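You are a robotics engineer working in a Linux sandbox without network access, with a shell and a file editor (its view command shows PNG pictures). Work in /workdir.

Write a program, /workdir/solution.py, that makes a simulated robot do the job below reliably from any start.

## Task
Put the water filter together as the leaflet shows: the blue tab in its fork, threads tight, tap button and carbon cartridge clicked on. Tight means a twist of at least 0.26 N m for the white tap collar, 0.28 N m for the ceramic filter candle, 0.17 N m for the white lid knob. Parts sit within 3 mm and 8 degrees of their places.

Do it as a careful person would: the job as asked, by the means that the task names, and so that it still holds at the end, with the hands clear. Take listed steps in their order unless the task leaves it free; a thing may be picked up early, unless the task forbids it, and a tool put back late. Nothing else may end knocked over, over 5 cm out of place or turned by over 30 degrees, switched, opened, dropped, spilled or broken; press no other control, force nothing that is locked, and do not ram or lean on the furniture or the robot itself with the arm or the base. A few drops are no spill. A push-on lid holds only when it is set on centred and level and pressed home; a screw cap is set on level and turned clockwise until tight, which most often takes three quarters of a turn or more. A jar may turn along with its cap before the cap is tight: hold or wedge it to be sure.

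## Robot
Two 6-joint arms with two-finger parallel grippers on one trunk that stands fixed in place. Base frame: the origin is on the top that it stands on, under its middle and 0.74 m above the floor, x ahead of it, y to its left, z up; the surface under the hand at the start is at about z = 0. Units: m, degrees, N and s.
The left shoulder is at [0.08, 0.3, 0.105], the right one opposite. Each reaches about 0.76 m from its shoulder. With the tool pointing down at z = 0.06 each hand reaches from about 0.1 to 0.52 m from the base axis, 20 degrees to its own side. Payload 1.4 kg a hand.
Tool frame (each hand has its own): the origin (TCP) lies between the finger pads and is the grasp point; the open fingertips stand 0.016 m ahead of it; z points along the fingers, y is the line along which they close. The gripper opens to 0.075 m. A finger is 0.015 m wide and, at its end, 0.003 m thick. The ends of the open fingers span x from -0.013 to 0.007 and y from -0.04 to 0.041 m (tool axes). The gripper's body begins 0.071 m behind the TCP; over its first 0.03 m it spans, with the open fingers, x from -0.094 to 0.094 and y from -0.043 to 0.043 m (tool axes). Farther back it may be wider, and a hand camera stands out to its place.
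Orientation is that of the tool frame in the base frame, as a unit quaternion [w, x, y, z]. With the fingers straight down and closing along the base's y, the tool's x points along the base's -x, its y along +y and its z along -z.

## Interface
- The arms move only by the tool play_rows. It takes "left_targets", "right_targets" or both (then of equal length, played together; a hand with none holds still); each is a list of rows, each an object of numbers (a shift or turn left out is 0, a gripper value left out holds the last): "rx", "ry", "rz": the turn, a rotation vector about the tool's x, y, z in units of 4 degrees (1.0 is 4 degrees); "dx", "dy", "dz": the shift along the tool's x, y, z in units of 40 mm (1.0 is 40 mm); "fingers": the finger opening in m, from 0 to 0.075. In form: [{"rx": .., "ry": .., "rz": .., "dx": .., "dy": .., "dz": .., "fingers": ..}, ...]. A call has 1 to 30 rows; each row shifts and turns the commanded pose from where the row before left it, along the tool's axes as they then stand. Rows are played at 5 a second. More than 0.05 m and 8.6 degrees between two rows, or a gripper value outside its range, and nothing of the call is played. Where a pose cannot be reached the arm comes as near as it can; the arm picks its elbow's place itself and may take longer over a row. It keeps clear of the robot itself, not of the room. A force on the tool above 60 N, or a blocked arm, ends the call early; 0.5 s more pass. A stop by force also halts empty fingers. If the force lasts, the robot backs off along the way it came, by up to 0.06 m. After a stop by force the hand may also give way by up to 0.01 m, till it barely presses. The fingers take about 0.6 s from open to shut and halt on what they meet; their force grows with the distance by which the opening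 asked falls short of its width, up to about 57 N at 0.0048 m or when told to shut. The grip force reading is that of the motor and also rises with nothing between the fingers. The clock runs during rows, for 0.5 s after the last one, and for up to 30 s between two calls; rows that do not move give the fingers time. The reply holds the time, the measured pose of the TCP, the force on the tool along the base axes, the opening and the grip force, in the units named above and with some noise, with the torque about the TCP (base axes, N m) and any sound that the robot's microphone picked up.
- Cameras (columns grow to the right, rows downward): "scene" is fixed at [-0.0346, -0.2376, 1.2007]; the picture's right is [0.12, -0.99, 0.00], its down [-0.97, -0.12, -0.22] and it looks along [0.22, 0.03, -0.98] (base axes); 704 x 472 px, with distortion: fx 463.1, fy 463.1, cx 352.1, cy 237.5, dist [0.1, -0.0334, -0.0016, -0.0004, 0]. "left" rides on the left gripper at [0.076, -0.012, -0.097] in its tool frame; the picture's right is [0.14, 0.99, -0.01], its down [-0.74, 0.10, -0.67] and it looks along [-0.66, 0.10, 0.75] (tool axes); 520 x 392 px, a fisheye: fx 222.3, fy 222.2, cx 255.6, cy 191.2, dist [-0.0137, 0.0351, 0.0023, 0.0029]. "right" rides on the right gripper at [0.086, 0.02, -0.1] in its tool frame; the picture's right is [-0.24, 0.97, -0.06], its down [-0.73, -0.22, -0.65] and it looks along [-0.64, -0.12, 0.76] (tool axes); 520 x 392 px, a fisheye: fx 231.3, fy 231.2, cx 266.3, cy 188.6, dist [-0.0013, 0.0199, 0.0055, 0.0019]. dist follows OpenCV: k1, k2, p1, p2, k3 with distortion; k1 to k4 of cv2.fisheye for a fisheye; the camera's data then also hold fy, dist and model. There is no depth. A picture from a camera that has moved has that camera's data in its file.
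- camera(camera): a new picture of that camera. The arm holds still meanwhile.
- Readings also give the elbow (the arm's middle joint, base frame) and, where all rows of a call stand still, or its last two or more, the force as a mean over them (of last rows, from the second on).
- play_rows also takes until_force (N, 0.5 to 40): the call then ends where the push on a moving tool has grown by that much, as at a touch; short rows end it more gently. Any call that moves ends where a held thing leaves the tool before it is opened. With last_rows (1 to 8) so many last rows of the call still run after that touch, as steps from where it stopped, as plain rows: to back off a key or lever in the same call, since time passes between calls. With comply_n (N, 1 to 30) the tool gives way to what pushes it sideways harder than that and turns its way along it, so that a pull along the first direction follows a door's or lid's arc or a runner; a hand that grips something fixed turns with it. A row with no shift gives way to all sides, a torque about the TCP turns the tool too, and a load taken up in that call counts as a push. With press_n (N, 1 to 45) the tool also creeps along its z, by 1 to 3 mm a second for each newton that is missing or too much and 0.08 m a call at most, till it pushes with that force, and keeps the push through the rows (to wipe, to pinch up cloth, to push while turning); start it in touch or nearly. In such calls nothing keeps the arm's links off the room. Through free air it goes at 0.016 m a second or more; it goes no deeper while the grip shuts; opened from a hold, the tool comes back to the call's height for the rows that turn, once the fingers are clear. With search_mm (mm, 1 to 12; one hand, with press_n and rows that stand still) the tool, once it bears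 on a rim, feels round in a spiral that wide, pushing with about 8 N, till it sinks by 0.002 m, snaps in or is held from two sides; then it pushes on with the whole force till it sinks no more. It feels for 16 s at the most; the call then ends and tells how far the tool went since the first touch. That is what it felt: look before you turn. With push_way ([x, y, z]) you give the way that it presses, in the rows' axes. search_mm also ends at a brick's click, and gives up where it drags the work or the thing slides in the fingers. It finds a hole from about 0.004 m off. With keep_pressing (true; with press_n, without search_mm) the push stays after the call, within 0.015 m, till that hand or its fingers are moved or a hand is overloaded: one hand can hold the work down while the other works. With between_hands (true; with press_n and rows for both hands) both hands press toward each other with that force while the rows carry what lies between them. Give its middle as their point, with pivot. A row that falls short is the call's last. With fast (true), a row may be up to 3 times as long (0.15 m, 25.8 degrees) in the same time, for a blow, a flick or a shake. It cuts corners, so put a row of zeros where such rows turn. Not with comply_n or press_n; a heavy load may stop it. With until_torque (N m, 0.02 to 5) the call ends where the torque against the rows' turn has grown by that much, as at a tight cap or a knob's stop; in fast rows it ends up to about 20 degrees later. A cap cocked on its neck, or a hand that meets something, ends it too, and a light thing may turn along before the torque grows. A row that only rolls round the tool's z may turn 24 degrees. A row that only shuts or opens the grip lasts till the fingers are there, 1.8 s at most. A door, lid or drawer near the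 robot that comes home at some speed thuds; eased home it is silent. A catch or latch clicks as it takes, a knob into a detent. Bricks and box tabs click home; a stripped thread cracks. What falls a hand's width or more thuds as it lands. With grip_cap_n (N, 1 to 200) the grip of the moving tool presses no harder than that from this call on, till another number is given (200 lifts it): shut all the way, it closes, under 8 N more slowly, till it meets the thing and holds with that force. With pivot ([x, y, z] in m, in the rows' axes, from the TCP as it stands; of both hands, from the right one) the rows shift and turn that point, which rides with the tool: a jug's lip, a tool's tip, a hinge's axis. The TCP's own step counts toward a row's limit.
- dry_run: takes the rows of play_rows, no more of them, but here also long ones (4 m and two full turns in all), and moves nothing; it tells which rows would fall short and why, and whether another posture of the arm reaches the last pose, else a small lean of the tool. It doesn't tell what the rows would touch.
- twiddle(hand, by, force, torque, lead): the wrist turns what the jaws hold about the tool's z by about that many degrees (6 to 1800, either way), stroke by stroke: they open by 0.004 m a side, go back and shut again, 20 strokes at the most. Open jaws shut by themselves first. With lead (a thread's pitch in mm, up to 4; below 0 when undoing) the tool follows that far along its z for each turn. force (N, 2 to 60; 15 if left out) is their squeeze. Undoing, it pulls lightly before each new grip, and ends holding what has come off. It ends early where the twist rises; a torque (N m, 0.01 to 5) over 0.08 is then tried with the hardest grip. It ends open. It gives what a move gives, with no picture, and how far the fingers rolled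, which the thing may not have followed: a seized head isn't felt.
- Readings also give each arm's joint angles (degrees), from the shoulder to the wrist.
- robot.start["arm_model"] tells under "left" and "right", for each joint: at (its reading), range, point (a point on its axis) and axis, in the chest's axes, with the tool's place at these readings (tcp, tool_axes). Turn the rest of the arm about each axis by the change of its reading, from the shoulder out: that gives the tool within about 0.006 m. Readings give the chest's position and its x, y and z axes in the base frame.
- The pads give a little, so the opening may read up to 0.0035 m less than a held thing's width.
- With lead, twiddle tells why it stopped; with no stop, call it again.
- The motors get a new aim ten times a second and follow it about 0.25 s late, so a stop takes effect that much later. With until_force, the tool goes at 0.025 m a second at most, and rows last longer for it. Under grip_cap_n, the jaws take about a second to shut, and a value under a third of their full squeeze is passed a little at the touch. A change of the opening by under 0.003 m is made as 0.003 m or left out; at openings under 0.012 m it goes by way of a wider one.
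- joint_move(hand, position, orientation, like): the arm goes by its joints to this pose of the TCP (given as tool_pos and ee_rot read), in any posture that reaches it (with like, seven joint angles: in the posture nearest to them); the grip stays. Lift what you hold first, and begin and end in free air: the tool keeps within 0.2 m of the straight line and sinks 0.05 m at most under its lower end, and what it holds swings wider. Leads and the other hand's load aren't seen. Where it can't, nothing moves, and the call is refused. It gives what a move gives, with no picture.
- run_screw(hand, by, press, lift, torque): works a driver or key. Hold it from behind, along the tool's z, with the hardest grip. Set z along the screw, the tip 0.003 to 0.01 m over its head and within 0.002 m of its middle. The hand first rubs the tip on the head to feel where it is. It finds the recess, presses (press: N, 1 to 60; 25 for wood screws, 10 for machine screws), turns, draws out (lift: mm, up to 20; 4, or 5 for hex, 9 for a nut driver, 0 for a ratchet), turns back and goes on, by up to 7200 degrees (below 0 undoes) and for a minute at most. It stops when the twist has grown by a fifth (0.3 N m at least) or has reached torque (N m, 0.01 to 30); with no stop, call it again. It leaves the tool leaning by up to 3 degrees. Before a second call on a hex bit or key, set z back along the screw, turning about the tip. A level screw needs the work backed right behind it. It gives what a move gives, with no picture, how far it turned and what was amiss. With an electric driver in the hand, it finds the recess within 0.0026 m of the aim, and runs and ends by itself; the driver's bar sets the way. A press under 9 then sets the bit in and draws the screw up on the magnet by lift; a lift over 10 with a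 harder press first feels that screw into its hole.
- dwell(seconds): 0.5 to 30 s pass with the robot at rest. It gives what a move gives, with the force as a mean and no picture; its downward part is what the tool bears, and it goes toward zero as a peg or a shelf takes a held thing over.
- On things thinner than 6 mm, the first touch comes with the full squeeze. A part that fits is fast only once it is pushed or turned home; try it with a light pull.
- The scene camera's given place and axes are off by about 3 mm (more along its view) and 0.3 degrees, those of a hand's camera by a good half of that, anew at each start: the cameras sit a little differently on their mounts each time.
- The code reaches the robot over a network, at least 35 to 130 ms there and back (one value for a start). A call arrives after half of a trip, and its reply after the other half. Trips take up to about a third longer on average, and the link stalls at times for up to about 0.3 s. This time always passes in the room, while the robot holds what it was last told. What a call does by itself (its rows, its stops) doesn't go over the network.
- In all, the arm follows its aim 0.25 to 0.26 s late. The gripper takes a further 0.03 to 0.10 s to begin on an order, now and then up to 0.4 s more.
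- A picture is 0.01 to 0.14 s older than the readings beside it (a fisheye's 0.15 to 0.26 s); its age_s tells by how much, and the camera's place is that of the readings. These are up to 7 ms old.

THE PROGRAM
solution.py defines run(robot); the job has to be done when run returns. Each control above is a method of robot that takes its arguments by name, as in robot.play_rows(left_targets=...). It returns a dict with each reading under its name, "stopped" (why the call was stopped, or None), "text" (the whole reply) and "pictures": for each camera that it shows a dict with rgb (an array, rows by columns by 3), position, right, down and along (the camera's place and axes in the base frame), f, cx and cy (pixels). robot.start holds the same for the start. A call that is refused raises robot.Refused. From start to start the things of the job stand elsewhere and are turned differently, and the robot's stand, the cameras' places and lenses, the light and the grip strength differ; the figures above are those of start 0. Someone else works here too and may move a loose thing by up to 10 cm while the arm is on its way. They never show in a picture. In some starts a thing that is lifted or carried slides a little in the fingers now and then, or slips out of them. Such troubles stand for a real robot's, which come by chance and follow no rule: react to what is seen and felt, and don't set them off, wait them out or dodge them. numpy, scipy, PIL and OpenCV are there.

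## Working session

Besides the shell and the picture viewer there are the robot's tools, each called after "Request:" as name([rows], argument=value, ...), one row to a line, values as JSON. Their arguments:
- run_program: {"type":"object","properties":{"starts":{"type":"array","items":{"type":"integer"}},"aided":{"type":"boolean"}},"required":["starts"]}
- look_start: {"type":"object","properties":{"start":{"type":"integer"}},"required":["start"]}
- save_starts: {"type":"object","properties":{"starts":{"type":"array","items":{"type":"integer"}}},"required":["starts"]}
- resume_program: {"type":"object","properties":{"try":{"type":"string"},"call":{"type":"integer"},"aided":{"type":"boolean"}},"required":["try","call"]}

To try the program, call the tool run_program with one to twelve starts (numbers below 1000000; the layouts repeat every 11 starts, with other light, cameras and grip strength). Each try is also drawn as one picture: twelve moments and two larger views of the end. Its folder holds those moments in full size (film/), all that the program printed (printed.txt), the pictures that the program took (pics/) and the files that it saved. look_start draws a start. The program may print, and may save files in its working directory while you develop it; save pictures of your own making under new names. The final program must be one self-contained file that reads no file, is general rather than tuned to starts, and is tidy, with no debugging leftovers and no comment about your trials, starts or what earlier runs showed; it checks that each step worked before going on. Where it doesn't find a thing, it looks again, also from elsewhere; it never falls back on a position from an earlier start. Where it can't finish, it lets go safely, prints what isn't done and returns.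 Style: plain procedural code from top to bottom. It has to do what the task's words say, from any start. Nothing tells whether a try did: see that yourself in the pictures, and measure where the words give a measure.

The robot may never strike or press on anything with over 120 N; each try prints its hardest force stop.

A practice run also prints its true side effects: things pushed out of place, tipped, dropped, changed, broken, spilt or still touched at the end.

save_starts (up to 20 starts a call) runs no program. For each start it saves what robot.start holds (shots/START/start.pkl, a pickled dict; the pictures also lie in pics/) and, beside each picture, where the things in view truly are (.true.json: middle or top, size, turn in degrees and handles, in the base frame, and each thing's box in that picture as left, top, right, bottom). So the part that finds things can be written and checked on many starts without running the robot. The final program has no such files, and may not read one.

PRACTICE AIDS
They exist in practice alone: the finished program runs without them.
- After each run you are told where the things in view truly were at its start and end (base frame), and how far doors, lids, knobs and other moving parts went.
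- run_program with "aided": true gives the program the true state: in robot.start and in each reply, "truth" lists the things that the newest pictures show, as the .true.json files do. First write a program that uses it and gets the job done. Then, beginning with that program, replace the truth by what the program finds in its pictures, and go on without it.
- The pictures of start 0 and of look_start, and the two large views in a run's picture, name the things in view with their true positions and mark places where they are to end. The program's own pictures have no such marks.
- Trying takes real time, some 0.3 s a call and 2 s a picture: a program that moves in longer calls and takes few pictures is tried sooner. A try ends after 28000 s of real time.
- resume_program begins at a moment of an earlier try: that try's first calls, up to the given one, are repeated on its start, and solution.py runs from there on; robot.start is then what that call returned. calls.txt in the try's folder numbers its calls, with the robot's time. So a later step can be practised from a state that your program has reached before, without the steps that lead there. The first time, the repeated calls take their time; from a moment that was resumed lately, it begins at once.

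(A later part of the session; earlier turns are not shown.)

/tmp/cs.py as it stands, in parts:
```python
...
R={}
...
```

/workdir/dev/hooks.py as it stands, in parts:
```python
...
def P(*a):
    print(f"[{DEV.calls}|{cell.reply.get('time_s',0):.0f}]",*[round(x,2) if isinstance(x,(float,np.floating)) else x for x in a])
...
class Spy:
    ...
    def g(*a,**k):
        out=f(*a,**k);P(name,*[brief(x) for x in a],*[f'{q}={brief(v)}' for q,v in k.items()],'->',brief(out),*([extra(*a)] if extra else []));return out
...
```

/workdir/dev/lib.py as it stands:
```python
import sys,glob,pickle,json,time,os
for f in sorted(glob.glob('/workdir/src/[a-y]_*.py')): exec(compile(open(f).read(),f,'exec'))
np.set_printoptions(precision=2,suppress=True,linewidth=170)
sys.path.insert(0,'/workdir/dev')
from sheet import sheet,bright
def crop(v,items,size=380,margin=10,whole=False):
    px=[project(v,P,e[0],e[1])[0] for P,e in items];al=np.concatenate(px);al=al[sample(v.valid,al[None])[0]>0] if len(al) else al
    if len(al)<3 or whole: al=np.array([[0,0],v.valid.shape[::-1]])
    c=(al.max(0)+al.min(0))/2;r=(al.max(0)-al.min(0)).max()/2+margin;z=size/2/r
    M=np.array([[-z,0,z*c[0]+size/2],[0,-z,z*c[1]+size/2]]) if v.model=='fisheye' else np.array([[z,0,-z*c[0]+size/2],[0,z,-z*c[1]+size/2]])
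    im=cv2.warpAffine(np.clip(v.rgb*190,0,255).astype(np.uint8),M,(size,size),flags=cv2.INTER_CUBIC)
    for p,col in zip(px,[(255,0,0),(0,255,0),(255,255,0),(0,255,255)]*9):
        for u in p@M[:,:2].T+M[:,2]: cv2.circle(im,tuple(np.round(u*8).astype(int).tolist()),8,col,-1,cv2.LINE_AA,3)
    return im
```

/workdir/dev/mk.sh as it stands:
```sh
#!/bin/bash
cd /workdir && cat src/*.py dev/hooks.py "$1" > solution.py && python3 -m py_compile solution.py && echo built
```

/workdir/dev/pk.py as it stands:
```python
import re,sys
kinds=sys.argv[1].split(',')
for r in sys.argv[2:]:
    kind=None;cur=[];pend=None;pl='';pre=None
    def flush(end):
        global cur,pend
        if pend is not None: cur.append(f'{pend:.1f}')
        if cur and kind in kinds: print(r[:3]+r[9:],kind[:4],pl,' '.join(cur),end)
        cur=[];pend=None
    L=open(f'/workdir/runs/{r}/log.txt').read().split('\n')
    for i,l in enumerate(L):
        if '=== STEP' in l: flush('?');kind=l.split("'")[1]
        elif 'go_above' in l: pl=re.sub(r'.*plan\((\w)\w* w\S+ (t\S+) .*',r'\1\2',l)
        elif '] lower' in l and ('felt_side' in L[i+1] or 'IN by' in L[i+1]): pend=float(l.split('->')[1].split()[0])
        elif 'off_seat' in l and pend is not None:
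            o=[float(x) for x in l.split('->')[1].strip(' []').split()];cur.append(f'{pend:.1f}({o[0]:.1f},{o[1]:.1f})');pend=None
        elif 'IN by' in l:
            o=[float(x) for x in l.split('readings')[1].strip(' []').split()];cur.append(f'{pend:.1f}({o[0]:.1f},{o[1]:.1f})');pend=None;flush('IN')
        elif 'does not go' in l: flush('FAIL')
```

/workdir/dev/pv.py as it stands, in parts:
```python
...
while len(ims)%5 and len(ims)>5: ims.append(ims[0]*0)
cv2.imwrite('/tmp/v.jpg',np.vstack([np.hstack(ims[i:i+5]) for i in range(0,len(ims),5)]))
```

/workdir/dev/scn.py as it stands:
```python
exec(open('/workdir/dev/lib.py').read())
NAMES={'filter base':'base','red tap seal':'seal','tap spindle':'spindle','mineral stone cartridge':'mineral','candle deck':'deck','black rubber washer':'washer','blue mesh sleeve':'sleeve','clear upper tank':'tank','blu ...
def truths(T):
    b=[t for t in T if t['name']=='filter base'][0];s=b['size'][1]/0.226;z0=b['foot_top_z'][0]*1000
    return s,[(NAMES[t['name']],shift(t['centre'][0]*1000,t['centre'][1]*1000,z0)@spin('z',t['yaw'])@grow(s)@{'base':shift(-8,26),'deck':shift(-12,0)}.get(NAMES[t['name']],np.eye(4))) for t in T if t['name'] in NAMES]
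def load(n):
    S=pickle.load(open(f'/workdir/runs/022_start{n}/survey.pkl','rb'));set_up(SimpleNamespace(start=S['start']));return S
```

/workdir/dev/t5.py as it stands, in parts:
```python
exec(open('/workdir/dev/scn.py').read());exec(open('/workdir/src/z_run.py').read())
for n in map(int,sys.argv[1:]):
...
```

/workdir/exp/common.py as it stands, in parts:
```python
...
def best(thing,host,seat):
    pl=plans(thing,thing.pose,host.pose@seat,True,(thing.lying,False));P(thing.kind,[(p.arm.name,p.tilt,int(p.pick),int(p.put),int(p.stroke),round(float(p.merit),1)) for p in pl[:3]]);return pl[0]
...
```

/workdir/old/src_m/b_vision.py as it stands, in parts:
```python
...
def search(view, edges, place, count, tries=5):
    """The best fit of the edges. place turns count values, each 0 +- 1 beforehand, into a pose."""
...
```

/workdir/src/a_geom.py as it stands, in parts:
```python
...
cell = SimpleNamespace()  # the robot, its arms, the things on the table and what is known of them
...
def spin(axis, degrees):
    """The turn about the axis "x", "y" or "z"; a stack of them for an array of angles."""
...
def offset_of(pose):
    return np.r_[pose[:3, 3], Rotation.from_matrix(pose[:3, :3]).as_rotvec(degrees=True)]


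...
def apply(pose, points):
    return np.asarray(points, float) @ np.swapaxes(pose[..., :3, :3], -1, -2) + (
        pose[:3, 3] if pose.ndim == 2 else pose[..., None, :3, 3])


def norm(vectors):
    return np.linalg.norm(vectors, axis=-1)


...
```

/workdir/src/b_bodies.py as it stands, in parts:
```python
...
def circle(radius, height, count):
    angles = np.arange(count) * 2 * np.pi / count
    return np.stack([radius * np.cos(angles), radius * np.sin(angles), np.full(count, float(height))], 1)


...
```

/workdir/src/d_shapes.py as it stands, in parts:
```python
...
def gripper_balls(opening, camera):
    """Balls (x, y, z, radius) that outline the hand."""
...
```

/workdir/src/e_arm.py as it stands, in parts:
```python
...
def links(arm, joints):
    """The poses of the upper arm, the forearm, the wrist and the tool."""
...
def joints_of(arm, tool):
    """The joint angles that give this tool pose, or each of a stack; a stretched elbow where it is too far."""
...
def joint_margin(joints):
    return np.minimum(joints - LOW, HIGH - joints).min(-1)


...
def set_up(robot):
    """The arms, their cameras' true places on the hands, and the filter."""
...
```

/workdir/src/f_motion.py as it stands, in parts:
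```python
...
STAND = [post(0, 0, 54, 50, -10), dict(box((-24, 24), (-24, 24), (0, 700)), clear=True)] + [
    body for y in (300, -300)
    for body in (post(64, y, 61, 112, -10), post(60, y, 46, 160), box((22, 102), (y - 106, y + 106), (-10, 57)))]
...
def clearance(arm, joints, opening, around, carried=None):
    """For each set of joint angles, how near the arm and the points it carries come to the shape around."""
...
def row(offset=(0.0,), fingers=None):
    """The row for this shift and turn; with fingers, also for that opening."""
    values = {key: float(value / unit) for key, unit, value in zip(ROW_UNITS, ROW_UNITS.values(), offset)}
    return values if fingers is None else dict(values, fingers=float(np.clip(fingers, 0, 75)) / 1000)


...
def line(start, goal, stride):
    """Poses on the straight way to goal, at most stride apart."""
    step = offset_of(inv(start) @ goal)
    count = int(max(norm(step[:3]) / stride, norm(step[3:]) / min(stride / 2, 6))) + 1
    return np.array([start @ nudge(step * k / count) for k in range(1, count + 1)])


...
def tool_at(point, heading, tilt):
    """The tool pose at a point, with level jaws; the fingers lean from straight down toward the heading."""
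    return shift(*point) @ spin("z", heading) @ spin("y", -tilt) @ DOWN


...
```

```bash
cd /workdir && cut -c1-900 runs/044_start8/log.txt | head -20
```

```text
dict_keys(['stopped', 'text', 'left hand would fall short', 'truth', 'pictures']) left hand would fall short: row 17, 18, 19, 20, 21, 22, 23, 24, 25, 26, 27, 28, 29 (row 17: the arm would meet the robot's body; short by 0.003 m and 0.0 degrees; no clear posture reaches the last pose from here)
dict_keys(['stopped', 'text', 'right hand would fall short', 'truth', 'pictures']) right hand would fall short: row 13, 14, 15, 16, 17, 18, 19, 20, 21, 22, 23, 24, 25, 26, 27, 28, 29 (row 13: the arm would meet the robot's body; short by 0.005 m and 0.0 degrees; no clear posture reaches the last pose from here)
dict_keys(['stopped', 'text', 'left hand would fall short', 'truth', 'pictures']) left hand would fall short: row 16, 17, 18, 19, 20, 21, 22, 23, 24, 25, 26, 27, 28, 29 (row 16: the arm would meet the robot's body; short by 0.004 m and 0.0 degrees; no clear posture reaches the last pose from here)
Traceback (most recent call last):
  File "solution.py", line 1861, in run
    try: experiment(Spy(robot))
         ~~~~~~~~~~^^^^^^^^^^^^
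  File "solution.py", line 1922, in experiment
    travel(arm,arm.foot@tool_at((170,0,120),0,-25))
    ~~~~~~^^^^^^^^^^^^^^^^^^^^^^^^^^^^^^^^^^^^^^^^^
  File "solution.py", line 747, in travel
    raise Trouble(f"the {arm.name} arm does not reach there")
<run_path>.Trouble: the left arm does not reach there
real 80 cpu 4 {}
```

```bash
cd /workdir && cat > /tmp/d2.py <<'E'
exec(open('/workdir/dev/scn.py').read());import re
load(8);D=pickle.load(open('runs/044_start8/dry.pkl','rb'));B=[];free=[]
for name,qs,par,text in D:
    arm=cell.arms[name=='right'];m=re.search(r'\(row (\d+): ([^;]*); short by (\S+) m',text)
    if not m: free.append((arm,qs[-1],par));continue
    k=int(m[1])-1
    if k<4 or 'body' not in m[2]: print(k,m[2]);continue
    f=min(float(m[3])*1000/6,1);B.append((arm,qs[k]*(1-f)+qs[k-1]*f,par))
print(len(B),len(free))
c=np.array([clearance(a,q[None],p[4],STAND)[0] for a,q,p in B]);c75=np.array([clearance(a,q[None],75,STAND)[0] for a,q,p in B]);P=np.array([p for a,q,p in B]);r=np.array([norm((links(a,q)[3]-a.foot)[:2,3]) for a,q,p in B])
print(np.percentile(c,[0,5,25,50,75,95,100]).round(),np.percentile(c75,[0,5,25,50,75,95,100]).round())
for o in(20,45,70): print(o,c[P[:,4]==o].mean(),c75[P[:,4]==o].mean())
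import matplotlib;matplotlib.use('Agg');import matplotlib.pyplot as plt
fig,ax=plt.subplots(2,2,figsize=(13,8));side=np.array([a.side for a,q,p in B]);s=np.abs(P[:,3])<40
ax[0,0].scatter(P[:,2]*np.cos(np.radians(P[:,3])),c,c=P[:,1]);ax[0,1].scatter(P[:,0]*side,c,c=P[:,2]);ax[1,0].scatter(P[s,2],r[s],c=P[s,1]);ax[1,1].scatter(P[:,3],r,c=P[:,2])
plt.tight_layout();plt.savefig('/tmp/v.jpg',dpi=80);pickle.dump(([(a.name,q,p) for a,q,p in B],[(a.name,q,p) for a,q,p in free]),open('/tmp/bound.pkl','wb'))
E
python3 /tmp/d2.py | sort | uniq -c | tail -20
```

```text
      3 2 the arm would meet the robot's body
      1 20 1.0107810187782822 -3.02788286385989
     15 3 the arm would meet the robot's body
      1 45 0.2108996766054821 -2.3922347655586798
      1 482 0
      1 70 -2.2355931053396847 -2.705274694027021
      1 [-25. -15.  -7.  -1.   5.  16.  22.] [-25. -16.  -7.  -2.   2.   9.  22.]Traceback (most recent call last):
  File "/tmp/d2.py", line 13, in <module>
    import matplotlib;matplotlib.use('Agg');import matplotlib.pyplot as plt
    ^^^^^^^^^^^^^^^^^
ModuleNotFoundError: No module named 'matplotlib'
```

```bash
cd /workdir && sed -i '/matplotlib/,$d' /tmp/d2.py && cat >> /tmp/d2.py <<'E'
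from scipy.optimize import least_squares
def pts(o):
    X=[];H=[];U=[]
    for a,q,p in B:
        b=gripper_balls(o or p[4],a.bracket[:3,3]);L=links(a,q);w=apply(L[3],b[:,:3])
        X.append(apply(inv(a.foot),w));H.append(apply(inv(a.foot@spin('z',-a.side*q[0])),w));U.append(apply(inv(L[0]),w))
    return np.array(X),np.array(H),np.array(U),b
def sbox(X,lo,hi):
    d=np.maximum(np.array(lo)-X,X-np.array(hi));return norm(np.maximum(d,0))+np.minimum(d.max(-1),0)
for o in(75,0):
    X,H,U,b=pts(o);g=np.select([b[:,3]==0,b[:,3]==19,b[:,3]==33,b[:,3]==10],[0,1,2,3],4)
    def parts(v):
        d=np.stack([sbox(X,(-v[0],-v[1],-20),(v[0],v[1],v[2])),sbox(X,(-v[3],-v[4],0),(v[3],v[4],v[5])),sbox(H,(-40,-v[7],v[8]),(v[6],v[7],v[9])),sbox(U,(-35,-v[11],0),(v[10],v[11],300))])
        return d-b[:,3]-np.r_[v[12],v[12]+v[13:17]][g]
    v0=np.array([36,100,20,36,36,60,55,40,65,140,30,35,10,0,0,0,0.]);best=None
    for t in range(5):
        r_=least_squares(lambda v:np.r_[parts(v).min((0,2)),(v-v0)*0.1],v0+np.random.randn(17)*6*(t>0),loss='soft_l1',f_scale=2,diff_step=None,max_nfev=30)
        if best is None or r_.cost<best.cost: best=r_
    d=parts(best.x);print(o,best.x.round(),np.percentile(d.min((0,2)),[0,5,25,50,75,95,100]).round(1),np.bincount(d.min(2).argmin(0)),np.bincount(g[d.min(0).argmin(1)]))
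    k=d.min(0).argmin(1)
    for i in np.flatnonzero(np.bincount(k)>8): print('   ',b[i].round(),(k==i).sum(),d.min((0,2))[k==i].mean().round(1),d.min((0,2))[k==i].std().round(1))
s=(np.abs(P[:,3])<40)&(np.abs(P[:,0])<45)
for t in range(-65,55,15): m=s&(P[:,2]>=t)&(P[:,2]<t+15);print(t,[(int(z),int(x)) for z,x in sorted(zip(P[m,1],r[m]))][:9])
E
python3 /tmp/d2.py | grep -v meet | tail -n +6
```

```text
75 [102. 197.  91.  36.  36.  60. 130.  68.  29. 158.  79.  66. -54.  -6.  -0.   8.  -1.] [-22.4  -8.9  -2.6  -0.2   3.1   9.8  16.3] [186   0 223  73] [227  35   2  43 175]
    [ -4.  35. -80.  19.] 10 0.3 2.2
    [  35.   21. -105.   10.] 17 0.0 8.0
    [  55.   21. -105.   10.] 24 0.1 7.0
    [  88.   21. -103.   24.] 175 0.0 6.8
0 [172. 303. 131.  36.  36.  60. 144.  98.  33. 231. -40.  35. -75. -20. -13.   2. -18.] [-12.4  -5.4  -0.5  -0.2   0.6   8.7  36.7] [380   0 102] [330   2   7  49  94]
    [ -3.  55. -39.   0.] 11 -0.0 0.4
    [  55.   21. -105.   10.] 41 -0.4 5.6
    [  88.   21. -103.   24.] 94 3.0 10.1
-65 []
-50 []
-35 [(11, 105), (13, 104), (15, 124), (18, 63), (22, 93), (29, 100), (31, 118), (33, 69), (33, 99)]
-20 [(11, 139), (13, 129), (14, 133), (15, 142), (21, 135), (22, 141), (30, 75), (30, 129), (34, 122)]
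-5 [(11, 160), (14, 178), (14, 172), (16, 151), (16, 121), (25, 115), (25, 157), (25, 172), (31, 154)]
10 [(10, 229), (14, 229), (15, 230), (18, 229), (22, 184), (23, 230), (25, 229), (30, 229), (31, 118)]
25 [(11, 230), (13, 223), (16, 216), (20, 165), (28, 216), (33, 171), (33, 182), (34, 187), (36, 229)]
40 [(16, 152), (20, 136), (32, 188), (32, 184), (34, 166), (43, 159), (47, 148), (48, 166), (48, 133)]
```

```bash
cd /workdir && sed -i '/^for o in(75,0)/,$d' /tmp/d2.py && cat >> /tmp/d2.py <<'E'
B=[(a,q,p) for a,q,p in B if clearance(a,q[None],p[4],[])[0]>0];print(len(B))
print([a.bracket[:3,3].round() for a in cell.arms])
for o in(0,):
    X,H,U,b=pts(o);g=np.select([b[:,3]==0,b[:,3]==19,b[:,3]==33,b[:,3]==10],[0,1,2,3],4)
    Ls=[links(a,q) for a,q,p in B];TX=np.array([inv(a.foot)@L[3] for (a,q,p),L in zip(B,Ls)]);TH=np.array([spin('z',a.side*q[0]) for a,q,p in B])@TX;TU=np.array([inv(L[0])@L[3] for L in Ls]);cam=np.array([a.bracket[:3,3] for a,q,p in B])
    def parts(v):
        c=(cam*(1,v[19]/10,1)+v[16:19])[:,None]
        for A,T in((X,TX),(H,TH),(U,TU)): A[:,-1:]=apply(T,c)
        d=np.stack([sbox(X,(-v[0],-v[1],-60),(v[0],v[1],v[2])),sbox(X,(-v[3],-v[4],-60),(v[3],v[4],v[5])),sbox(H,(-40,-v[7],v[8]),(v[6],v[7],v[9])),sbox(U,(-35,-v[11],0),(v[10],v[11],300))])
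        return d-b[:,3]-10-np.r_[0,v[12:16]][g]
    v0=np.array([36,100,20,36,36,60,55,40,65,140,30,35,0,0,0,0,0,0,0,10.]);best=None
    for t in range(8):
        r_=least_squares(lambda v:np.r_[parts(v).min((0,2)),(v-v0)*0.1],v0+np.random.randn(len(v0))*6*(t>0),loss='soft_l1',f_scale=2,max_nfev=30)
        if best is None or r_.cost<best.cost: best=r_
    d=parts(best.x);print(o,best.x.round(),np.percentile(d.min((0,2)),[0,5,25,50,75,95,100]).round(1),np.bincount(d.min(2).argmin(0)),np.bincount(g[d.min(0).argmin(1)]))
    k=d.min(0).argmin(1)
    for i in np.flatnonzero(np.bincount(k)>5): print('   ',b[i].round(),(k==i).sum(),d.min((0,2))[k==i].mean().round(1),d.min((0,2))[k==i].std().round(1),np.bincount(d.min(2).argmin(0)[k==i]))
E
python3 /tmp/d2.py | grep -v meet | tail -n +6
```

```text
482
[array([ 84., -18., -99.]), array([ 81.,  21., -95.])]
0 [ 21.  80.  -6.  23.  23. 141. 210.  -9.  39. 159.  30. -10. -19. -33.  -9. -21.  22.  -1.  11.   2.] [-6.8 -1.4 -0.5 -0.2  0.4  3.  11.5] [  0   7 473   2] [159 100 118  67  38]
    [  7.  60. -62.   0.] 7 3.6 2.7 [0 0 7]
    [-79.  12. -80.  19.] 9 0.1 1.1 [0 0 9]
    [-54. -12. -80.  19.] 6 0.2 0.6 [0 0 6]
    [-29. -12. -80.  19.] 14 -0.4 0.5 [ 0  0 14]
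    [-29.  12. -80.  19.] 8 0.8 3.3 [0 0 8]
    [ -4. -12. -80.  19.] 15 0.6 1.2 [ 0  0 15]
    [ -4.  12. -80.  19.] 15 -0.1 0.7 [ 0  0 15]
    [ -44.    0. -115.   33.] 37 0.5 1.3 [ 0  0 37]
    [ -44.    0. -140.   33.] 31 0.4 1.4 [ 0  0 31]
    [ -44.    0. -165.   33.] 50 0.1 1.1 [ 0  0 50]
    [  15.   21. -105.   10.] 32 0.8 2.7 [ 0  0 32]
    [  35.   21. -105.   10.] 22 -0.3 1.3 [ 0  0 22]
    [  55.   21. -105.   10.] 13 0.1 1.8 [ 0  0 13]
    [  88.   21. -103.   24.] 38 -0.2 2.6 [ 0  7 29  2]
```

```bash
cd /workdir && cat > /tmp/d2.py <<'E'
exec(open('/workdir/dev/scn.py').read());import re
from scipy.optimize import least_squares
load(8);D=pickle.load(open('runs/044_start8/dry.pkl','rb'));B=[];F=[]
for name,qs,par,text in D:
    arm=cell.arms[name=='right'];m=re.search(r'\(row (\d+): ([^;]*); short by (\S+) m',text)
    k=int(m[1])-1
    if k<5: continue
    f=min(float(m[3])*1000/6,1);B.append((arm,qs[k]*(1-f)+qs[k-1]*f,par));F.append((arm,qs[max(k-4,3)],par))
n=len(B);B+=F
def sbox(X,lo,hi):
    d=np.maximum(np.array(lo)-X,X-np.array(hi));return norm(np.maximum(d,0))+np.minimum(d.max(-1),0)
for o in(0,75):
    bs=np.array([gripper_balls(o or p[4],a.bracket[:3,3]) for a,q,p in B]);b=bs[0];g=np.select([b[:,3]==0,b[:,3]==19,b[:,3]==33,b[:,3]==10],[0,1,2,3],4)
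    Ls=[links(a,q) for a,q,p in B];TX=np.array([inv(a.foot)@L[3] for (a,q,p),L in zip(B,Ls)]);TH=np.array([spin('z',a.side*q[0]) for a,q,p in B])@TX;TU=np.array([inv(L[0])@L[3] for L in Ls]);cam=np.array([a.bracket[:3,3] for a,q,p in B])
    X,H,U=(np.einsum('nij,nkj->nki',T[:,:3,:3],bs[...,:3])+T[:,None,:3,3] for T in(TX,TH,TU))
    def parts(v):
        c=(cam*(1,v[19]/10,1)+v[16:19])[:,None]
        for A,T in((X,TX),(H,TH),(U,TU)): A[:,-1:]=apply(T,c)
        d=np.stack([sbox(X,(-v[0],-v[1],-60),(v[0],v[1],v[2])),sbox(X,(-v[3],-v[4],-60),(v[3],v[4],v[5])),sbox(H,(-40,-v[7],v[8]),(v[6],v[7],v[9])),sbox(U,(-35,-v[11],0),(v[10],v[11],300))])
        return d-b[:,3]-10-np.r_[0,v[12:16]][g]
    def res(v):
        d=parts(v).min((0,2));return np.r_[d[:n],np.minimum(d[n:]-5,0),(v-v0)*0.1]
    v0=np.array([36,100,20,36,36,60,55,40,65,140,30,35,0,0,0,0,0,0,0,10.]);best=None
    for t in range(4):
        r_=least_squares(res,v0+np.random.randn(len(v0))*6*(t>0),loss='soft_l1',f_scale=2,max_nfev=25)
        if best is None or r_.cost<best.cost: best=r_
    d=parts(best.x)[:,:n];print(o,best.x.round(),np.percentile(d.min((0,2)),[0,5,25,50,75,95,100]).round(1),np.bincount(d.min(2).argmin(0)),np.bincount(g[d.min(0).argmin(1)]))
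    k=d.min(0).argmin(1)
    for i in np.flatnonzero(np.bincount(k)>8): print('   ',b[i].round(),(k==i).sum(),d.min((0,2))[k==i].mean().round(1),d.min((0,2))[k==i].std().round(1),np.bincount(d.min(2).argmin(0)[k==i]))
E
python3 /tmp/d2.py
```

```text
0 [ 19.  86.  42.  28.  -1.  41.  72.  12. 168.  77. 182. -56.  23.  11.  -0.  -6.   4.  -5. -13.   3.] [-13.8   0.    1.5   1.7   2.1   3.5   7.1] [ 36   2  14 374] [ 12  41 366   0   7]
    [ -4. -35. -80.  19.] 12 1.0 1.6 [6 0 5 1]
    [ -4.  35. -80.  19.] 11 -0.3 2.4 [4 0 6 1]
    [ -44.    0. -115.   33.] 28 2.1 0.6 [ 0  0  0 28]
    [ -44.    0. -140.   33.] 43 2.2 0.6 [ 0  0  0 43]
    [ -44.    0. -165.   33.] 295 1.9 0.7 [  0   0   0 295]
75 [ 18.  98.  55.  31.  79.  60.  57.  11.  86. 157.   7.  46. -12. -18.   1.  -5.  -8.  -1. -18.   8.] [-12.4  -8.1  -1.8   0.2   2.5   6.6  12.3] [ 95  76 229  26] [232   7   1  12 174]
    [ 7. 38. 15.  0.] 12 -1.5 4.2 [8 4]
    [ 7. 40. 15.  0.] 15 0.5 2.3 [10  5]
    [  7. -38.  15.   0.] 13 -1.3 3.5 [11  2]
    [  7. -40.  15.   0.] 16 -0.6 5.3 [7 9]
    [  7.  62. -50.   0.] 9 -0.4 4.0 [3 2 4]
    [  7. -62. -50.   0.] 11 0.1 3.5 [4 3 4]
    [  7.  62. -62.   0.] 19 0.2 2.9 [ 1  1 15  2]
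    [  7. -62. -62.   0.] 14 0.6 2.7 [1 2 9 2]
    [  55.  -18. -105.   10.] 9 1.4 5.7 [0 0 9]
    [  91.  -18. -107.   24.] 174 0.3 4.6 [  3  10 139  22]
```

```bash
cd /workdir && cat > exp/e31.py <<'E'
def experiment(robot):
    import re
    set_up(robot.r);cell.clutter=[];out=[];R=robot.r
    for arm,b,z,o in((cell.arms[1],-15,14,20),(cell.arms[1],-15,40,20),(cell.arms[0],-5,28,50),(cell.arms[0],40,28,50)):
        print(arm.name,b,z,o,arm.bracket[:3,3]);print('    ',' '.join(f'{h:4d}' for h in range(-120,121,15)))
        for tilt in range(-56,17,8):
            line_=[]
            for h in range(-120,121,15):
                rs=np.arange(142,45,-4.)
                q=joints_of(arm,np.array([arm.foot@spin('z',b)@tool_at((r,0,z),h,tilt) for r in rs]));ok=joint_margin(q)>-1
                if ok.sum()<3: line_.append('   -');continue
                q,rs=q[ok],rs[ok];up=q[0].copy();up[2]-=25
                qs=np.r_[np.linspace(arm.joints,up,5)[1:],q];here=arm.read;rows=[]
                for Q in links(arm,qs)[3]: rows.append(row(offset_of(inv(here)@Q),o));here=Q
                try: d=R.dry_run(**{arm.name+'_targets':rows})
                except R.Refused as e: line_.append(' ref');continue
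                out.append((arm.name,qs,(b,z,tilt,h,o),d['text']))
                m=re.search(r'short: row ([\d, ]+)',d['text']);bad=[int(x)-5 for x in m[1].split(',')] if m else []
                good=[i for i in range(len(q)) if i not in bad]
                line_.append(f'{rs[good[-1]]:3.0f}'+('t' if clearance(arm,q[:1],o,[])[0]<1.5 else ' ') if good else '   x')
            print(f'{tilt:4d}',' '.join(line_))
    pickle.dump(out,open('dry.pkl','wb'))
E
dev/mk.sh exp/e31.py
```

```text
built
```

Request:
run_program(starts=[6], aided=true)

```text
start 6: the program ran to its end; ended at 69 s after 672 calls; force stops 0; side effects: none; picture: runs/045_start6/film.png
truly, at the start (base frame, m): filter base middle [0.341, -0.016, 0.061], turned -78.0 degrees; red tap seal middle [0.172, -0.004, 0.001], turned -61.0 degrees; tap spindle middle [0.271, 0.136, 0.028], turned -157.0 degrees; mineral stone cartridge middle [0.338, 0.214, 0.018], turned -98.0 degrees; candle deck middle [0.508, 0.499, 0.021], turned -87.0 degrees; black rubber washer middle [0.202, 0.152, 0.001], turned -155.0 degrees; blue mesh sleeve middle [0.308, 0.333, 0.032], turned -130.0 degrees; black rubber washer middle [0.263, -0.179, 0.001], turned 176.0 degrees; blue mesh sleeve middle [0.369, -0.424, 0.032], turned 19.0 degrees; black rubber washer middle [0.207, -0.149, 0.001], turned -65.0 degrees; blue mesh sleeve middle [0.205, -0.398, 0.032], turned 137.0 degrees; clear upper tank middle [0.486, 0.231, 0.055], turned 175.0 degrees; blue filter lid middle [0.454, -0.236, 0.022], turned -30.0 degrees; white tap collar middle [0.354, 0.283, 0.009], turned -110.0 degrees; blue tap button middle [0.152, 0.076, 0.008], turned -144.0 degrees; black carbon cartridge middle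 [0.146, 0.404, 0.013], turned -171.0 degrees
truly, at the end (base frame, m): filter base middle [0.341, -0.016, 0.061], turned -78.0 degrees; red tap seal middle [0.172, -0.004, 0.001], turned -61.0 degrees; tap spindle middle [0.271, 0.136, 0.028], turned -157.0 degrees; mineral stone cartridge middle [0.338, 0.214, 0.018], turned -98.0 degrees; candle deck middle [0.508, 0.499, 0.021], turned -87.0 degrees; black rubber washer middle [0.202, 0.152, 0.001], turned -155.0 degrees; blue mesh sleeve middle [0.308, 0.333, 0.032], turned -130.0 degrees; black rubber washer middle [0.263, -0.179, 0.001], turned 176.0 degrees; blue mesh sleeve middle [0.369, -0.424, 0.032], turned 19.0 degrees; black rubber washer middle [0.207, -0.149, 0.001], turned -65.0 degrees; blue mesh sleeve middle [0.205, -0.398, 0.032], turned 137.0 degrees; clear upper tank middle [0.486, 0.231, 0.055], turned 175.0 degrees; blue filter lid middle [0.454, -0.236, 0.022], turned -30.0 degrees; white tap collar middle [0.354, 0.283, 0.009], turned -110.0 degrees; blue tap button middle [0.152, 0.076, 0.008], turned -144.0 degrees; black carbon cartridge middle [0.146, 0.404, 0.013], turned -171.0 degrees
```

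```bash
cd /workdir && cut -c1-200 runs/045_start6/log.txt | head -60
```

```text
right -15 14 20 [ 76.7  18.2 -96.9]
     -120 -105  -90  -75  -60  -45  -30  -15    0   15   30   45   60   75   90  105  120
 -56 142t 138t 122t 110t  94t  78t  66t  54t  58t  66t  66t  74t  86t  94t 102t 106t 122t
 -48    x 138t 122t 110t  98t  82t  70t  66t  70t  78t  78t  86t  94t  98t  98t 106t 122t
 -40    x 142  122  110   98   82   74   74   86   90   94   98  102   98   98  110  126 
 -32    x    x 122  110   98   86   74   86   98  106  106  110  106   94  110  114  130 
 -24    x    x 122  106   98   90   78   98  114  122  122  118  106  102  114  118  138 
 -16    x    x 122  114   98   90   82  110  130  138  134  122   98  110  118  122  134 
  -8    x    x 126  122  106   94   98  122     x    x    x 122  106  118  122  130     x
   0    x 134  126  126  114   94  110  138     x    x    x 126  114  122  122  134     x
   8    x 134  130  130  122  106  118     x    x    x    x 130  122  126  126  134     x
  16    - 134  130  130  126  114  118     x    x    x    x 122  126  126  130  138     -
right -15 40 20 [ 76.7  18.2 -96.9]
     -120 -105  -90  -75  -60  -45  -30  -15    0   15   30   45   60   75   90  105  120
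 -56    x    x 122t 106t  90t  82t  74t  74t  70t  70t  74t  78t  86t  90t 102t 118t 134t
 -48    x    x 122  102   90   82   74   74   74   78   82   86   90   90  110  122  134 
 -40    x    x 122   98   90   82   74   74   82   86   86   90   94   98  114  126  138 
 -32    x    x 122  106   90   78   74   78   90   98   94   98   98  106  118  126  142 
 -24    x    x 126  114   94   82   74   90  106  110  110  110   98  114  122  130     x
 -16    x 134  126  118  102   82   78   98  122  126  122  114  106  118  126  134     x
  -8    x 134  130  122  110   90   78  110  138     x 138  118  114  126  130  134     x
   0    x 138  130  130  118  102   86  126     x    x    x 114  122  130  130  138     x
   8    x 134  130  134  126  110   94  142     x    x    x 118  130  134  130  138     x
  16    - 134  130  134  134  122  106     x    x    x    x 126  134  134  134  134     -
left -5 28 50 [  86.1  -13.4 -100.8]
     -120 -105  -90  -75  -60  -45  -30  -15    0   15   30   45   60   75   90  105  120
 -56 134t 130t 114t  98t  86t  74t  70t  70t  62t  54t  58t  70t  82t  86t  98t 118t 126t
 -48    x 134  114   98   90   82   78   78   70   62   58   70   78   86   98  122  130 
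 -40    x 134  114   98   98   94   90   86   82   74   62   70   78   90  110  126  134 
 -32    x 138  118  102  102  106  102  102   94   82   66   70   82   98  118  130     x
 -24    x 138  122  110  102  114  114  114  110   94   70   70   86  110  122  130     x
 -16    x 134  122  118  102  118  130  134  126  106   78   78   98  118  126  134     x
  -8    x 134  126  122  110  122     x    x    x 118   82   86  110  122  130  138     x
   0    x 134  130  130  118  118     x    x    x 130   86  102  118  130  130  138     x
   8    x 138  130  130  126  126     x    x    x    x 110  110  126  134  134  134     x
  16    - 134  130  134  134  126     x    x    x    x 122  118  134  134  134  134     -
left 40 28 50 [  86.1  -13.4 -100.8]
     -120 -105  -90  -75  -60  -45  -30  -15    0   15   30   45   60   75   90  105  120
 -56 126t 110t  98t  94t  86t  74t  70t  82t  90t 102t 106t 110t 122t 134t    x    x    x
 -48 130  118  102   94   90   82   78   78   90   98  106  114  122  134     x    x    x
 -40 130  122  110   94   98   94   90   86   90   98  106  114  122  134     x    x    x
 -32 130  122  118  102  102  102  102  102   94   98  106  114  122  130     x    x    x
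 -24 142  126  122  110  102  114  114  114  110   98  110  118  122  130  142     x    x
 -16    x 130  122  118  102  118  130  134  126  106  110  118  122  130  142     x    x
  -8    x 134  126  122  110  122     x    x    x 118  114  122  122  130  142     x    x
   0    x 138  130  126  118  114     x    x    x 130  114  122  122  130  138  142     x
   8    x 138  130  130  126  126     x    x    x    x 118  122  126  134  134  138     x
  16    - 138  130  134  130  122     x    x    x    x 122  126  134  134  130  134     -
real 144 cpu 3 {}
```

```bash
cd /workdir && cat > /tmp/d2.py <<'E'
exec(open('/workdir/dev/scn.py').read());import re
from scipy.optimize import least_squares
B=[];F=[]
for n,run in((8,'044_start8'),(6,'045_start6')):
  load(n)
  for name,qs,par,text in pickle.load(open(f'runs/{run}/dry.pkl','rb')):
    arm=cell.arms[name=='right'];m=re.search(r'short: row ([\d, ]+)',text)
    if not m or 'body' not in text: continue
    bad=[int(x)-1 for x in m[1].split(',')];good=[i for i in range(4,len(qs)) if i not in bad]
    if len(good)<3 or good[-1]==len(qs)-1 or clearance(arm,qs[good[-1]][None],par[4],[])[0]<0: continue
    k=good[-1];B.append((arm,(qs[k]+qs[k+1])/2,par));F.append((arm,qs[k-2],par))
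n=len(B);B+=F;print(n)
def sbox(X,lo,hi): return np.maximum(np.array(lo)-X,X-np.array(hi)).max(-1)
def spost(X,x,r,top):
    d=np.stack([np.hypot(X[...,0]-x,X[...,1])-r,X[...,2]-top],-1);return norm(np.maximum(d,0))+np.minimum(d.max(-1),0)
bs=np.array([gripper_balls(p[4],a.bracket[:3,3]) for a,q,p in B]);b=bs[0];g=np.select([b[:,3]==0,b[:,3]==19,b[:,3]==33,b[:,3]==10],[0,1,2,3],4)
Ls=[links(a,q) for a,q,p in B];TX=np.array([inv(a.foot)@L[3] for (a,q,p),L in zip(B,Ls)]);TH=np.array([spin('z',a.side*q[0]) for a,q,p in B])@TX;cam=np.array([a.bracket[:3,3] for a,q,p in B])
for o in(0,75):
  if o: bs=np.array([gripper_balls(o,a.bracket[:3,3]) for a,q,p in B])
  X,H=(np.einsum('nij,nkj->nki',T[:,:3,:3],bs[...,:3])+T[:,None,:3,3] for T in(TX,TH))
  for free in(0,1):
    def parts(v):
        c=(cam+(7,0,-8)+free*np.array([v[8],0,v[9]]))[:,None]
        for A,T in((X,TX),(H,TH)): A[:,-1:]=apply(T,c)
        return np.stack([sbox(X,(-v[0],-v[1],-60),(v[0],v[1],v[2])),spost(X,0,v[3],v[4]),spost(H,v[5],v[6],v[7])])-b[:,3]-free*np.r_[0,0,0,v[10],v[11]][g]
    def res(v):
        d=parts(v).min((0,2));return np.r_[d[:n],np.minimum(d[n:]-3,0),(v-v0)*0.1]
    v0=np.array([45,106,57,48,150,45,15,140,0,0,0,0.])
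    best=least_squares(res,v0,loss='soft_l1',f_scale=2,max_nfev=25)
    d=parts(best.x)[:,:n];print(o,free,best.x.round(),np.percentile(d.min((0,2)),[0,5,25,50,75,95,100]).round(1),np.bincount(d.min(2).argmin(0)),np.bincount(g[d.min(0).argmin(1)]))
E
python3 /tmp/d2.py
```

```text
852
0 0 [ 39. 104.  62.  43. 155.  76.   1. 119.   0.   0.   0.   0.] [-22.5 -10.   -3.    1.2   4.6  10.8  20.6] [234 193 425] [263 358   1   1 229]
0 1 [ 39. 105.  62.  51. 151.  76.   1. 119.  -5.   8. -10.  -7.] [-22.7 -10.1  -2.9   1.1   4.6  11.   20.4] [224 236 392] [259 352   1   0 240]
75 0 [ 33. 104.  57.  43. 156.  70.   2. 121.   0.   0.   0.   0.] [-19.6  -8.3  -1.5   0.6   3.2   7.9  20.7] [229 210 413] [490 121   2   3 236]
75 1 [ 34. 104.  57.  45. 152.  70.   2. 120.  -3.   6.  -7.  -2.] [-15.1  -8.   -1.5   0.6   3.3   8.1  19.7] [223 224 405] [495 115   1   0 241]
```

```bash
cd /workdir && sed -i '/^for o in(0,75)/,$d' /tmp/d2.py && cat >> /tmp/d2.py <<'E'
bs=np.array([gripper_balls(75,a.bracket[:3,3]) for a,q,p in B]);TU=np.array([inv(L[0])@L[3] for L in Ls])
X,H,U=(np.einsum('nij,nkj->nki',T[:,:3,:3],bs[...,:3])+T[:,None,:3,3] for T in(TX,TH,TU))
P=np.array([p for a,q,p in B]);s=np.flatnonzero((np.abs(P[:n,3])<50)&(P[:n,2]>-34)&(np.abs(P[:n,0])<25))
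# camera positions at the boundary, in the heading's axes
im=np.full((800,1400,3),255,np.uint8)
for i in s:
    x,y,z=H[i,-1]-TH[i,:3,:3]@(7,0,-8);col=tuple(int(c) for c in cv2.applyColorMap(np.uint8([[min(abs(y)*4,255)]]),cv2.COLORMAP_JET)[0,0]);col2=tuple(int(c) for c in cv2.applyColorMap(np.uint8([[np.clip((z-40)*2,0,255)]]),cv2.COLORMAP_JET)[0,0])
    cv2.circle(im,(int(x*4)+50,800-int(z*4)),4,col,-1);cv2.circle(im,(int(x*4)+800,400-int(y*4)),4,col2,-1)
for k in range(0,200,20):
    cv2.line(im,(0,800-4*k),(1400,800-4*k),(200,200,200));cv2.putText(im,str(k),(0,800-4*k),0,.5,0)
    for o in(50,800):
        if k<150: cv2.line(im,(o+4*k,0),(o+4*k,800),(200,200,200));cv2.putText(im,str(k),(o+4*k,790),0,.5,0)
cv2.imwrite('/tmp/v.jpg',cv2.resize(im,None,fx=.7,fy=.7,interpolation=cv2.INTER_AREA))
E
python3 /tmp/d2.py
```

```text
852
```

View /tmp/v.jpg

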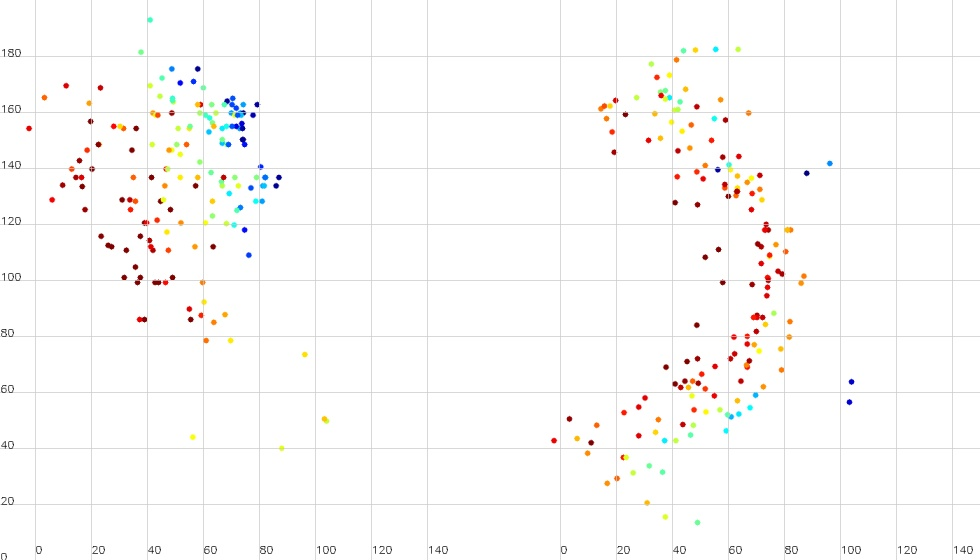

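```bash
cd /workdir && sed -i '/^P=np.array/,$d' /tmp/d2.py && cat >> /tmp/d2.py <<'E'
for o in(75,0):
  bs=np.array([gripper_balls(o or p[4],a.bracket[:3,3]) for a,q,p in B]);X=np.einsum('nij,nkj->nki',TX[:,:3,:3],bs[...,:3])+TX[:,None,:3,3];R=np.hypot(X[...,0],X[...,1])
  def parts(v): return np.stack([sbox(X,(-v[0],-v[1],-60),(v[0],v[1],v[2])),spost(X,0,v[3],v[4]),np.hypot(np.maximum(R-v[5],0),X[...,2]-v[6])-v[7]])-b[:,3]
  def res(v):
        d=parts(v).min((0,2));return np.r_[d[:n],np.minimum(d[n:]-3,0),(v-v0)*0.1]
  v0=np.array([45,106,57,48,100,20,110,40.])
  best=least_squares(res,v0,loss='soft_l1',f_scale=2,max_nfev=25)
  d=parts(best.x)[:,:n];e=d.min((0,2));print(o,best.x.round(),np.percentile(e,[0,5,25,50,75,95,100]).round(1))
  for i in range(3):
    for j in range(5):
        m=(d.min(2).argmin(0)==i)&(g[d.min(0).argmin(1)]==j)
        if m.sum()>5: print('  part',i,'group',j,m.sum(),e[m].mean().round(1),e[m].std().round(1))
E
python3 /tmp/d2.py
```

```text
852
75 [ 34. 104.  60.  38. 100. -57.  88. 115.] [-16.8  -9.6  -3.6   1.1   5.4  11.6  21. ]
  part 0 group 0 246 0.8 4.5
  part 0 group 4 8 -9.6 6.4
  part 2 group 0 315 2.8 5.3
  part 2 group 1 16 -2.0 4.2
  part 2 group 4 266 -0.6 8.5
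0 [ 43. 103.  63.  42. 100. -50.  81. 114.] [-22.4 -13.1  -4.9   2.3   8.4  15.6  22.7]
  part 0 group 0 195 1.4 6.9
  part 0 group 1 49 4.0 7.5
  part 0 group 4 6 -13.7 6.7
  part 2 group 0 156 4.0 6.9
  part 2 group 1 176 7.0 8.2
  part 2 group 4 270 -2.7 9.5
```

```bash
cd /workdir && python3 dev/pk.py candle,washer,sleeve,spindle,knob,button,carbon,mineral,deck,tank,lid 042_start3 042_start5 042_start6 042_start7 | cut -c1-330
```

```text
0423 spin rt20 35.1(4.0,0.3) 34.8(1.1,-0.6) 1.7(-3.6,0.6) IN
0423 butt rt20 2.2(-2.3,0.3) IN
0423 mine rt24 -0.8(-0.0,0.2) IN
0423 deck lt32 4.2(2.5,2.8) 0.1(0.0,-0.0) IN
0423 wash rt28 -0.6(-0.3,-0.2) IN
0423 wash rt28 -0.2(0.0,0.3) IN
0423 cand rt62 5.7(2.7,1.4) IN
0423 cand lt74 12.2(7.9,-3.1) 14.3(3.5,-3.3) 15.5(3.5,-1.7) 14.7(0.7,0.4) 14.3(0.7,-1.6) 15.3(3.3,-1.4) 14.3(3.2,0.6) 14.6(1.1,-2.0) 14.9(-6.4,3.0) 14.1(5.8,-2.0) 14.9(1.4,-1.6) 14.2(-8.1,3.9) 14.5(6.6,-1.7) 15.1(0.7,-1.9) 15.5(-6.6,2.9) 13.6(7.7,-2.5) FAIL
0423 cand lt78 14.2(6.8,-3.2) 15.0(3.4,-3.0) 15.0(0.6,-1.4) 15.4(2.0,-1.2) 15.2(2.8,-0.1) 14.6(2.9,-3.1) 15.1(1.3,-0.3) 14.9(3.1,2.0) 15.5(0.3,-2.5) 15.1(2.1,-0.1) 13.8(-5.1,3.9) 15.4(-0.1,-2.0) 15.2(3.8,-0.9) 15.2(3.3,0.2) 13.9(-2.7,4.6) 13.4(-2.4,4.0) FAIL
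0423 cand lt66 12.3(10.4,-1.0) 14.7(-0.2,-2.1) 14.4(3.7,0.5) 14.9(1.2,-0.9) 14.4(3.3,0.0) 14.7(1.9,-0.7) 14.5(2.8,1.4) 14.7(-0.1,0.5) 13.4(6.3,-2.5) 14.6(1.9,3.5) 14.8(-1.5,-0.7) 14.5(1.2,0.3) 15.1(2.3,-3.1) 14.5(5.5,-4.5) 14.6(0.6,-7.5) 14.7(2.2,-5.5) FAIL
0425 spin lt20 0.5(-0.8,-0.2) IN
0425 mine lt-4 -0.1(-0.7,-0.1) IN
0425 carb lt12 8.2(-0.2,0.1) IN
0425 deck lt52 2.5(-1.7,0.8) -0.4(-0.6,1.5) IN
0425 wash lt24 12.1(3.6,0.5) 8.5(2.2,-0.4) 4.1(-2.3,0.7) 8.0(-0.2,-0.1) 8.4(0.5,0.2) 7.9(0.2,-0.8) 7.4(0.1,0.1) 8.4(-1.2,1.3) 7.8(-0.7,-1.3) 7.3(0.3,-0.1) 8.3(-0.2,-2.1) 8.3(-0.4,2.2) 7.5(-2.3,-1.5) 8.6(0.3,0.2) 9.2(1.9,-1.5) 9.1(-0.3,1.0) FAIL
0425 wash lt24 0.5(-1.2,-0.1) IN
0425 wash lt24 0.9(-0.4,0.1) IN
0425 cand lt62 7.3(2.4,0.4) IN
0425 cand rt70 5.7(1.6,1.4) IN
0425 cand lt70 8.5(0.3,0.4) 7.3(-0.0,0.6) IN
0425 slee lt44 1.4(2.0,-0.6) IN
0425 slee lt40 0.8(2.2,0.1) IN
0425 slee rt60 -0.6(4.8,0.4) IN
0425 tank lt56 -0.2(0.5,0.5) IN
0425 lid lt40 -0.5(1.8,-0.6) IN
0425 knob lt44 2.2(1.1,0.7) IN
0426 spin lt20 8.9(-0.9,0.6) 9.2(-1.7,0.9) 8.8(-1.1,0.1) 9.0(-1.3,0.5) 9.0(-1.1,0.4) 9.1(-1.0,0.5) 9.1(-1.4,0.5) 9.0(-1.1,0.4) 9.6(-1.8,0.4) 9.5(-1.6,0.2) 9.6(-1.3,-0.1) 10.1(0.3,-0.9) 9.4(1.7,-0.8) 10.0(2.2,-1.3) 9.6(2.1,-0.6) 8.6(2.7,-1.1) FAIL
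0426 spin lt20 7.5(3.2,-0.7) 7.3(3.5,-1.0) 7.0(3.4,-0.9) 6.8(3.9,-0.7) 10.5(4.0,-0.7) 6.2(0.2,0.4) 6.4(-0.3,-0.0) 5.4(0.1,0.4) 5.5(0.2,0.3) 5.8(-0.0,0.8) 6.0(-0.5,0.6) 1.4(-0.0,0.4) IN
0426 butt rt20 1.0(-0.1,0.1) IN
0426 mine lt20 0.4(-0.3,0.3) IN
0426 carb lt12 7.0(1.2,0.6) IN
0426 deck lt28 0.1(-0.3,0.3) IN
0426 wash rt24 -0.5(0.3,0.0) IN
0426 wash lt24 0.2(0.3,0.0) IN
0426 wash rt24 -1.0(0.3,0.1) IN
0426 cand lt62 6.3(1.4,-0.1) IN
0426 cand lt82 5.8(1.8,0.3) IN
0426 cand rt66 6.6(3.5,1.1) IN
0426 slee rt40 0.6(0.9,0.1) IN
0426 slee lt44 0.6(3.0,0.4) IN
0426 slee rt44 0.3(0.9,0.3) IN
0426 tank lt56 -0.4(0.4,-0.6) IN
0426 lid rt40 0.0(1.0,0.7) IN
0427 spin lt12 1.2(-0.5,0.4) IN
0427 mine lt8 -0.0(-0.5,-0.5) IN
0427 carb lt8 4.5(2.6,-0.9) IN
0427 deck lt28 3.1(-0.6,0.3) -0.3(1.0,-0.5) IN
0427 wash lt24 0.1(0.3,0.9) IN
0427 wash lt24 -0.1(0.4,0.1) IN
0427 wash rt44 -1.3(2.9,-0.2) IN
0427 cand lt66 6.5(1.6,-0.3) IN
0427 cand rt74 9.0(0.3,0.7) 8.7(0.8,0.6) 8.8(0.8,0.2) 10.1(0.5,-0.2) 9.4(-0.0,-0.2) 9.5(0.0,0.3) 9.5(-0.2,1.4) 9.3(0.1,0.4) 8.8(0.6,-0.7) 10.1(0.7,-0.2) 9.7(1.6,-0.2) 9.4(1.2,-1.1) 9.5(1.0,-0.7) 10.1(0.2,0.8) 9.6(0.1,0.9) 10.5(-0.8,1.9) FAIL
0427 cand rt74 16.9(0.4,0.8) 17.8(1.1,0.2) 17.4(2.0,-0.8) 15.3(-5.8,0.9) 15.5(-2.4,0.2) 16.2(-6.4,1.5) 14.7(3.8,3.4) 15.5(-6.5,1.4) 15.8(-1.8,1.0) 15.6(-7.6,1.8) 15.9(-4.8,1.1) 15.2(-2.5,2.1) 15.8(-4.9,1.6) 16.0(-1.4,1.6) 15.9(-0.9,2.0) 14.7 ?
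```

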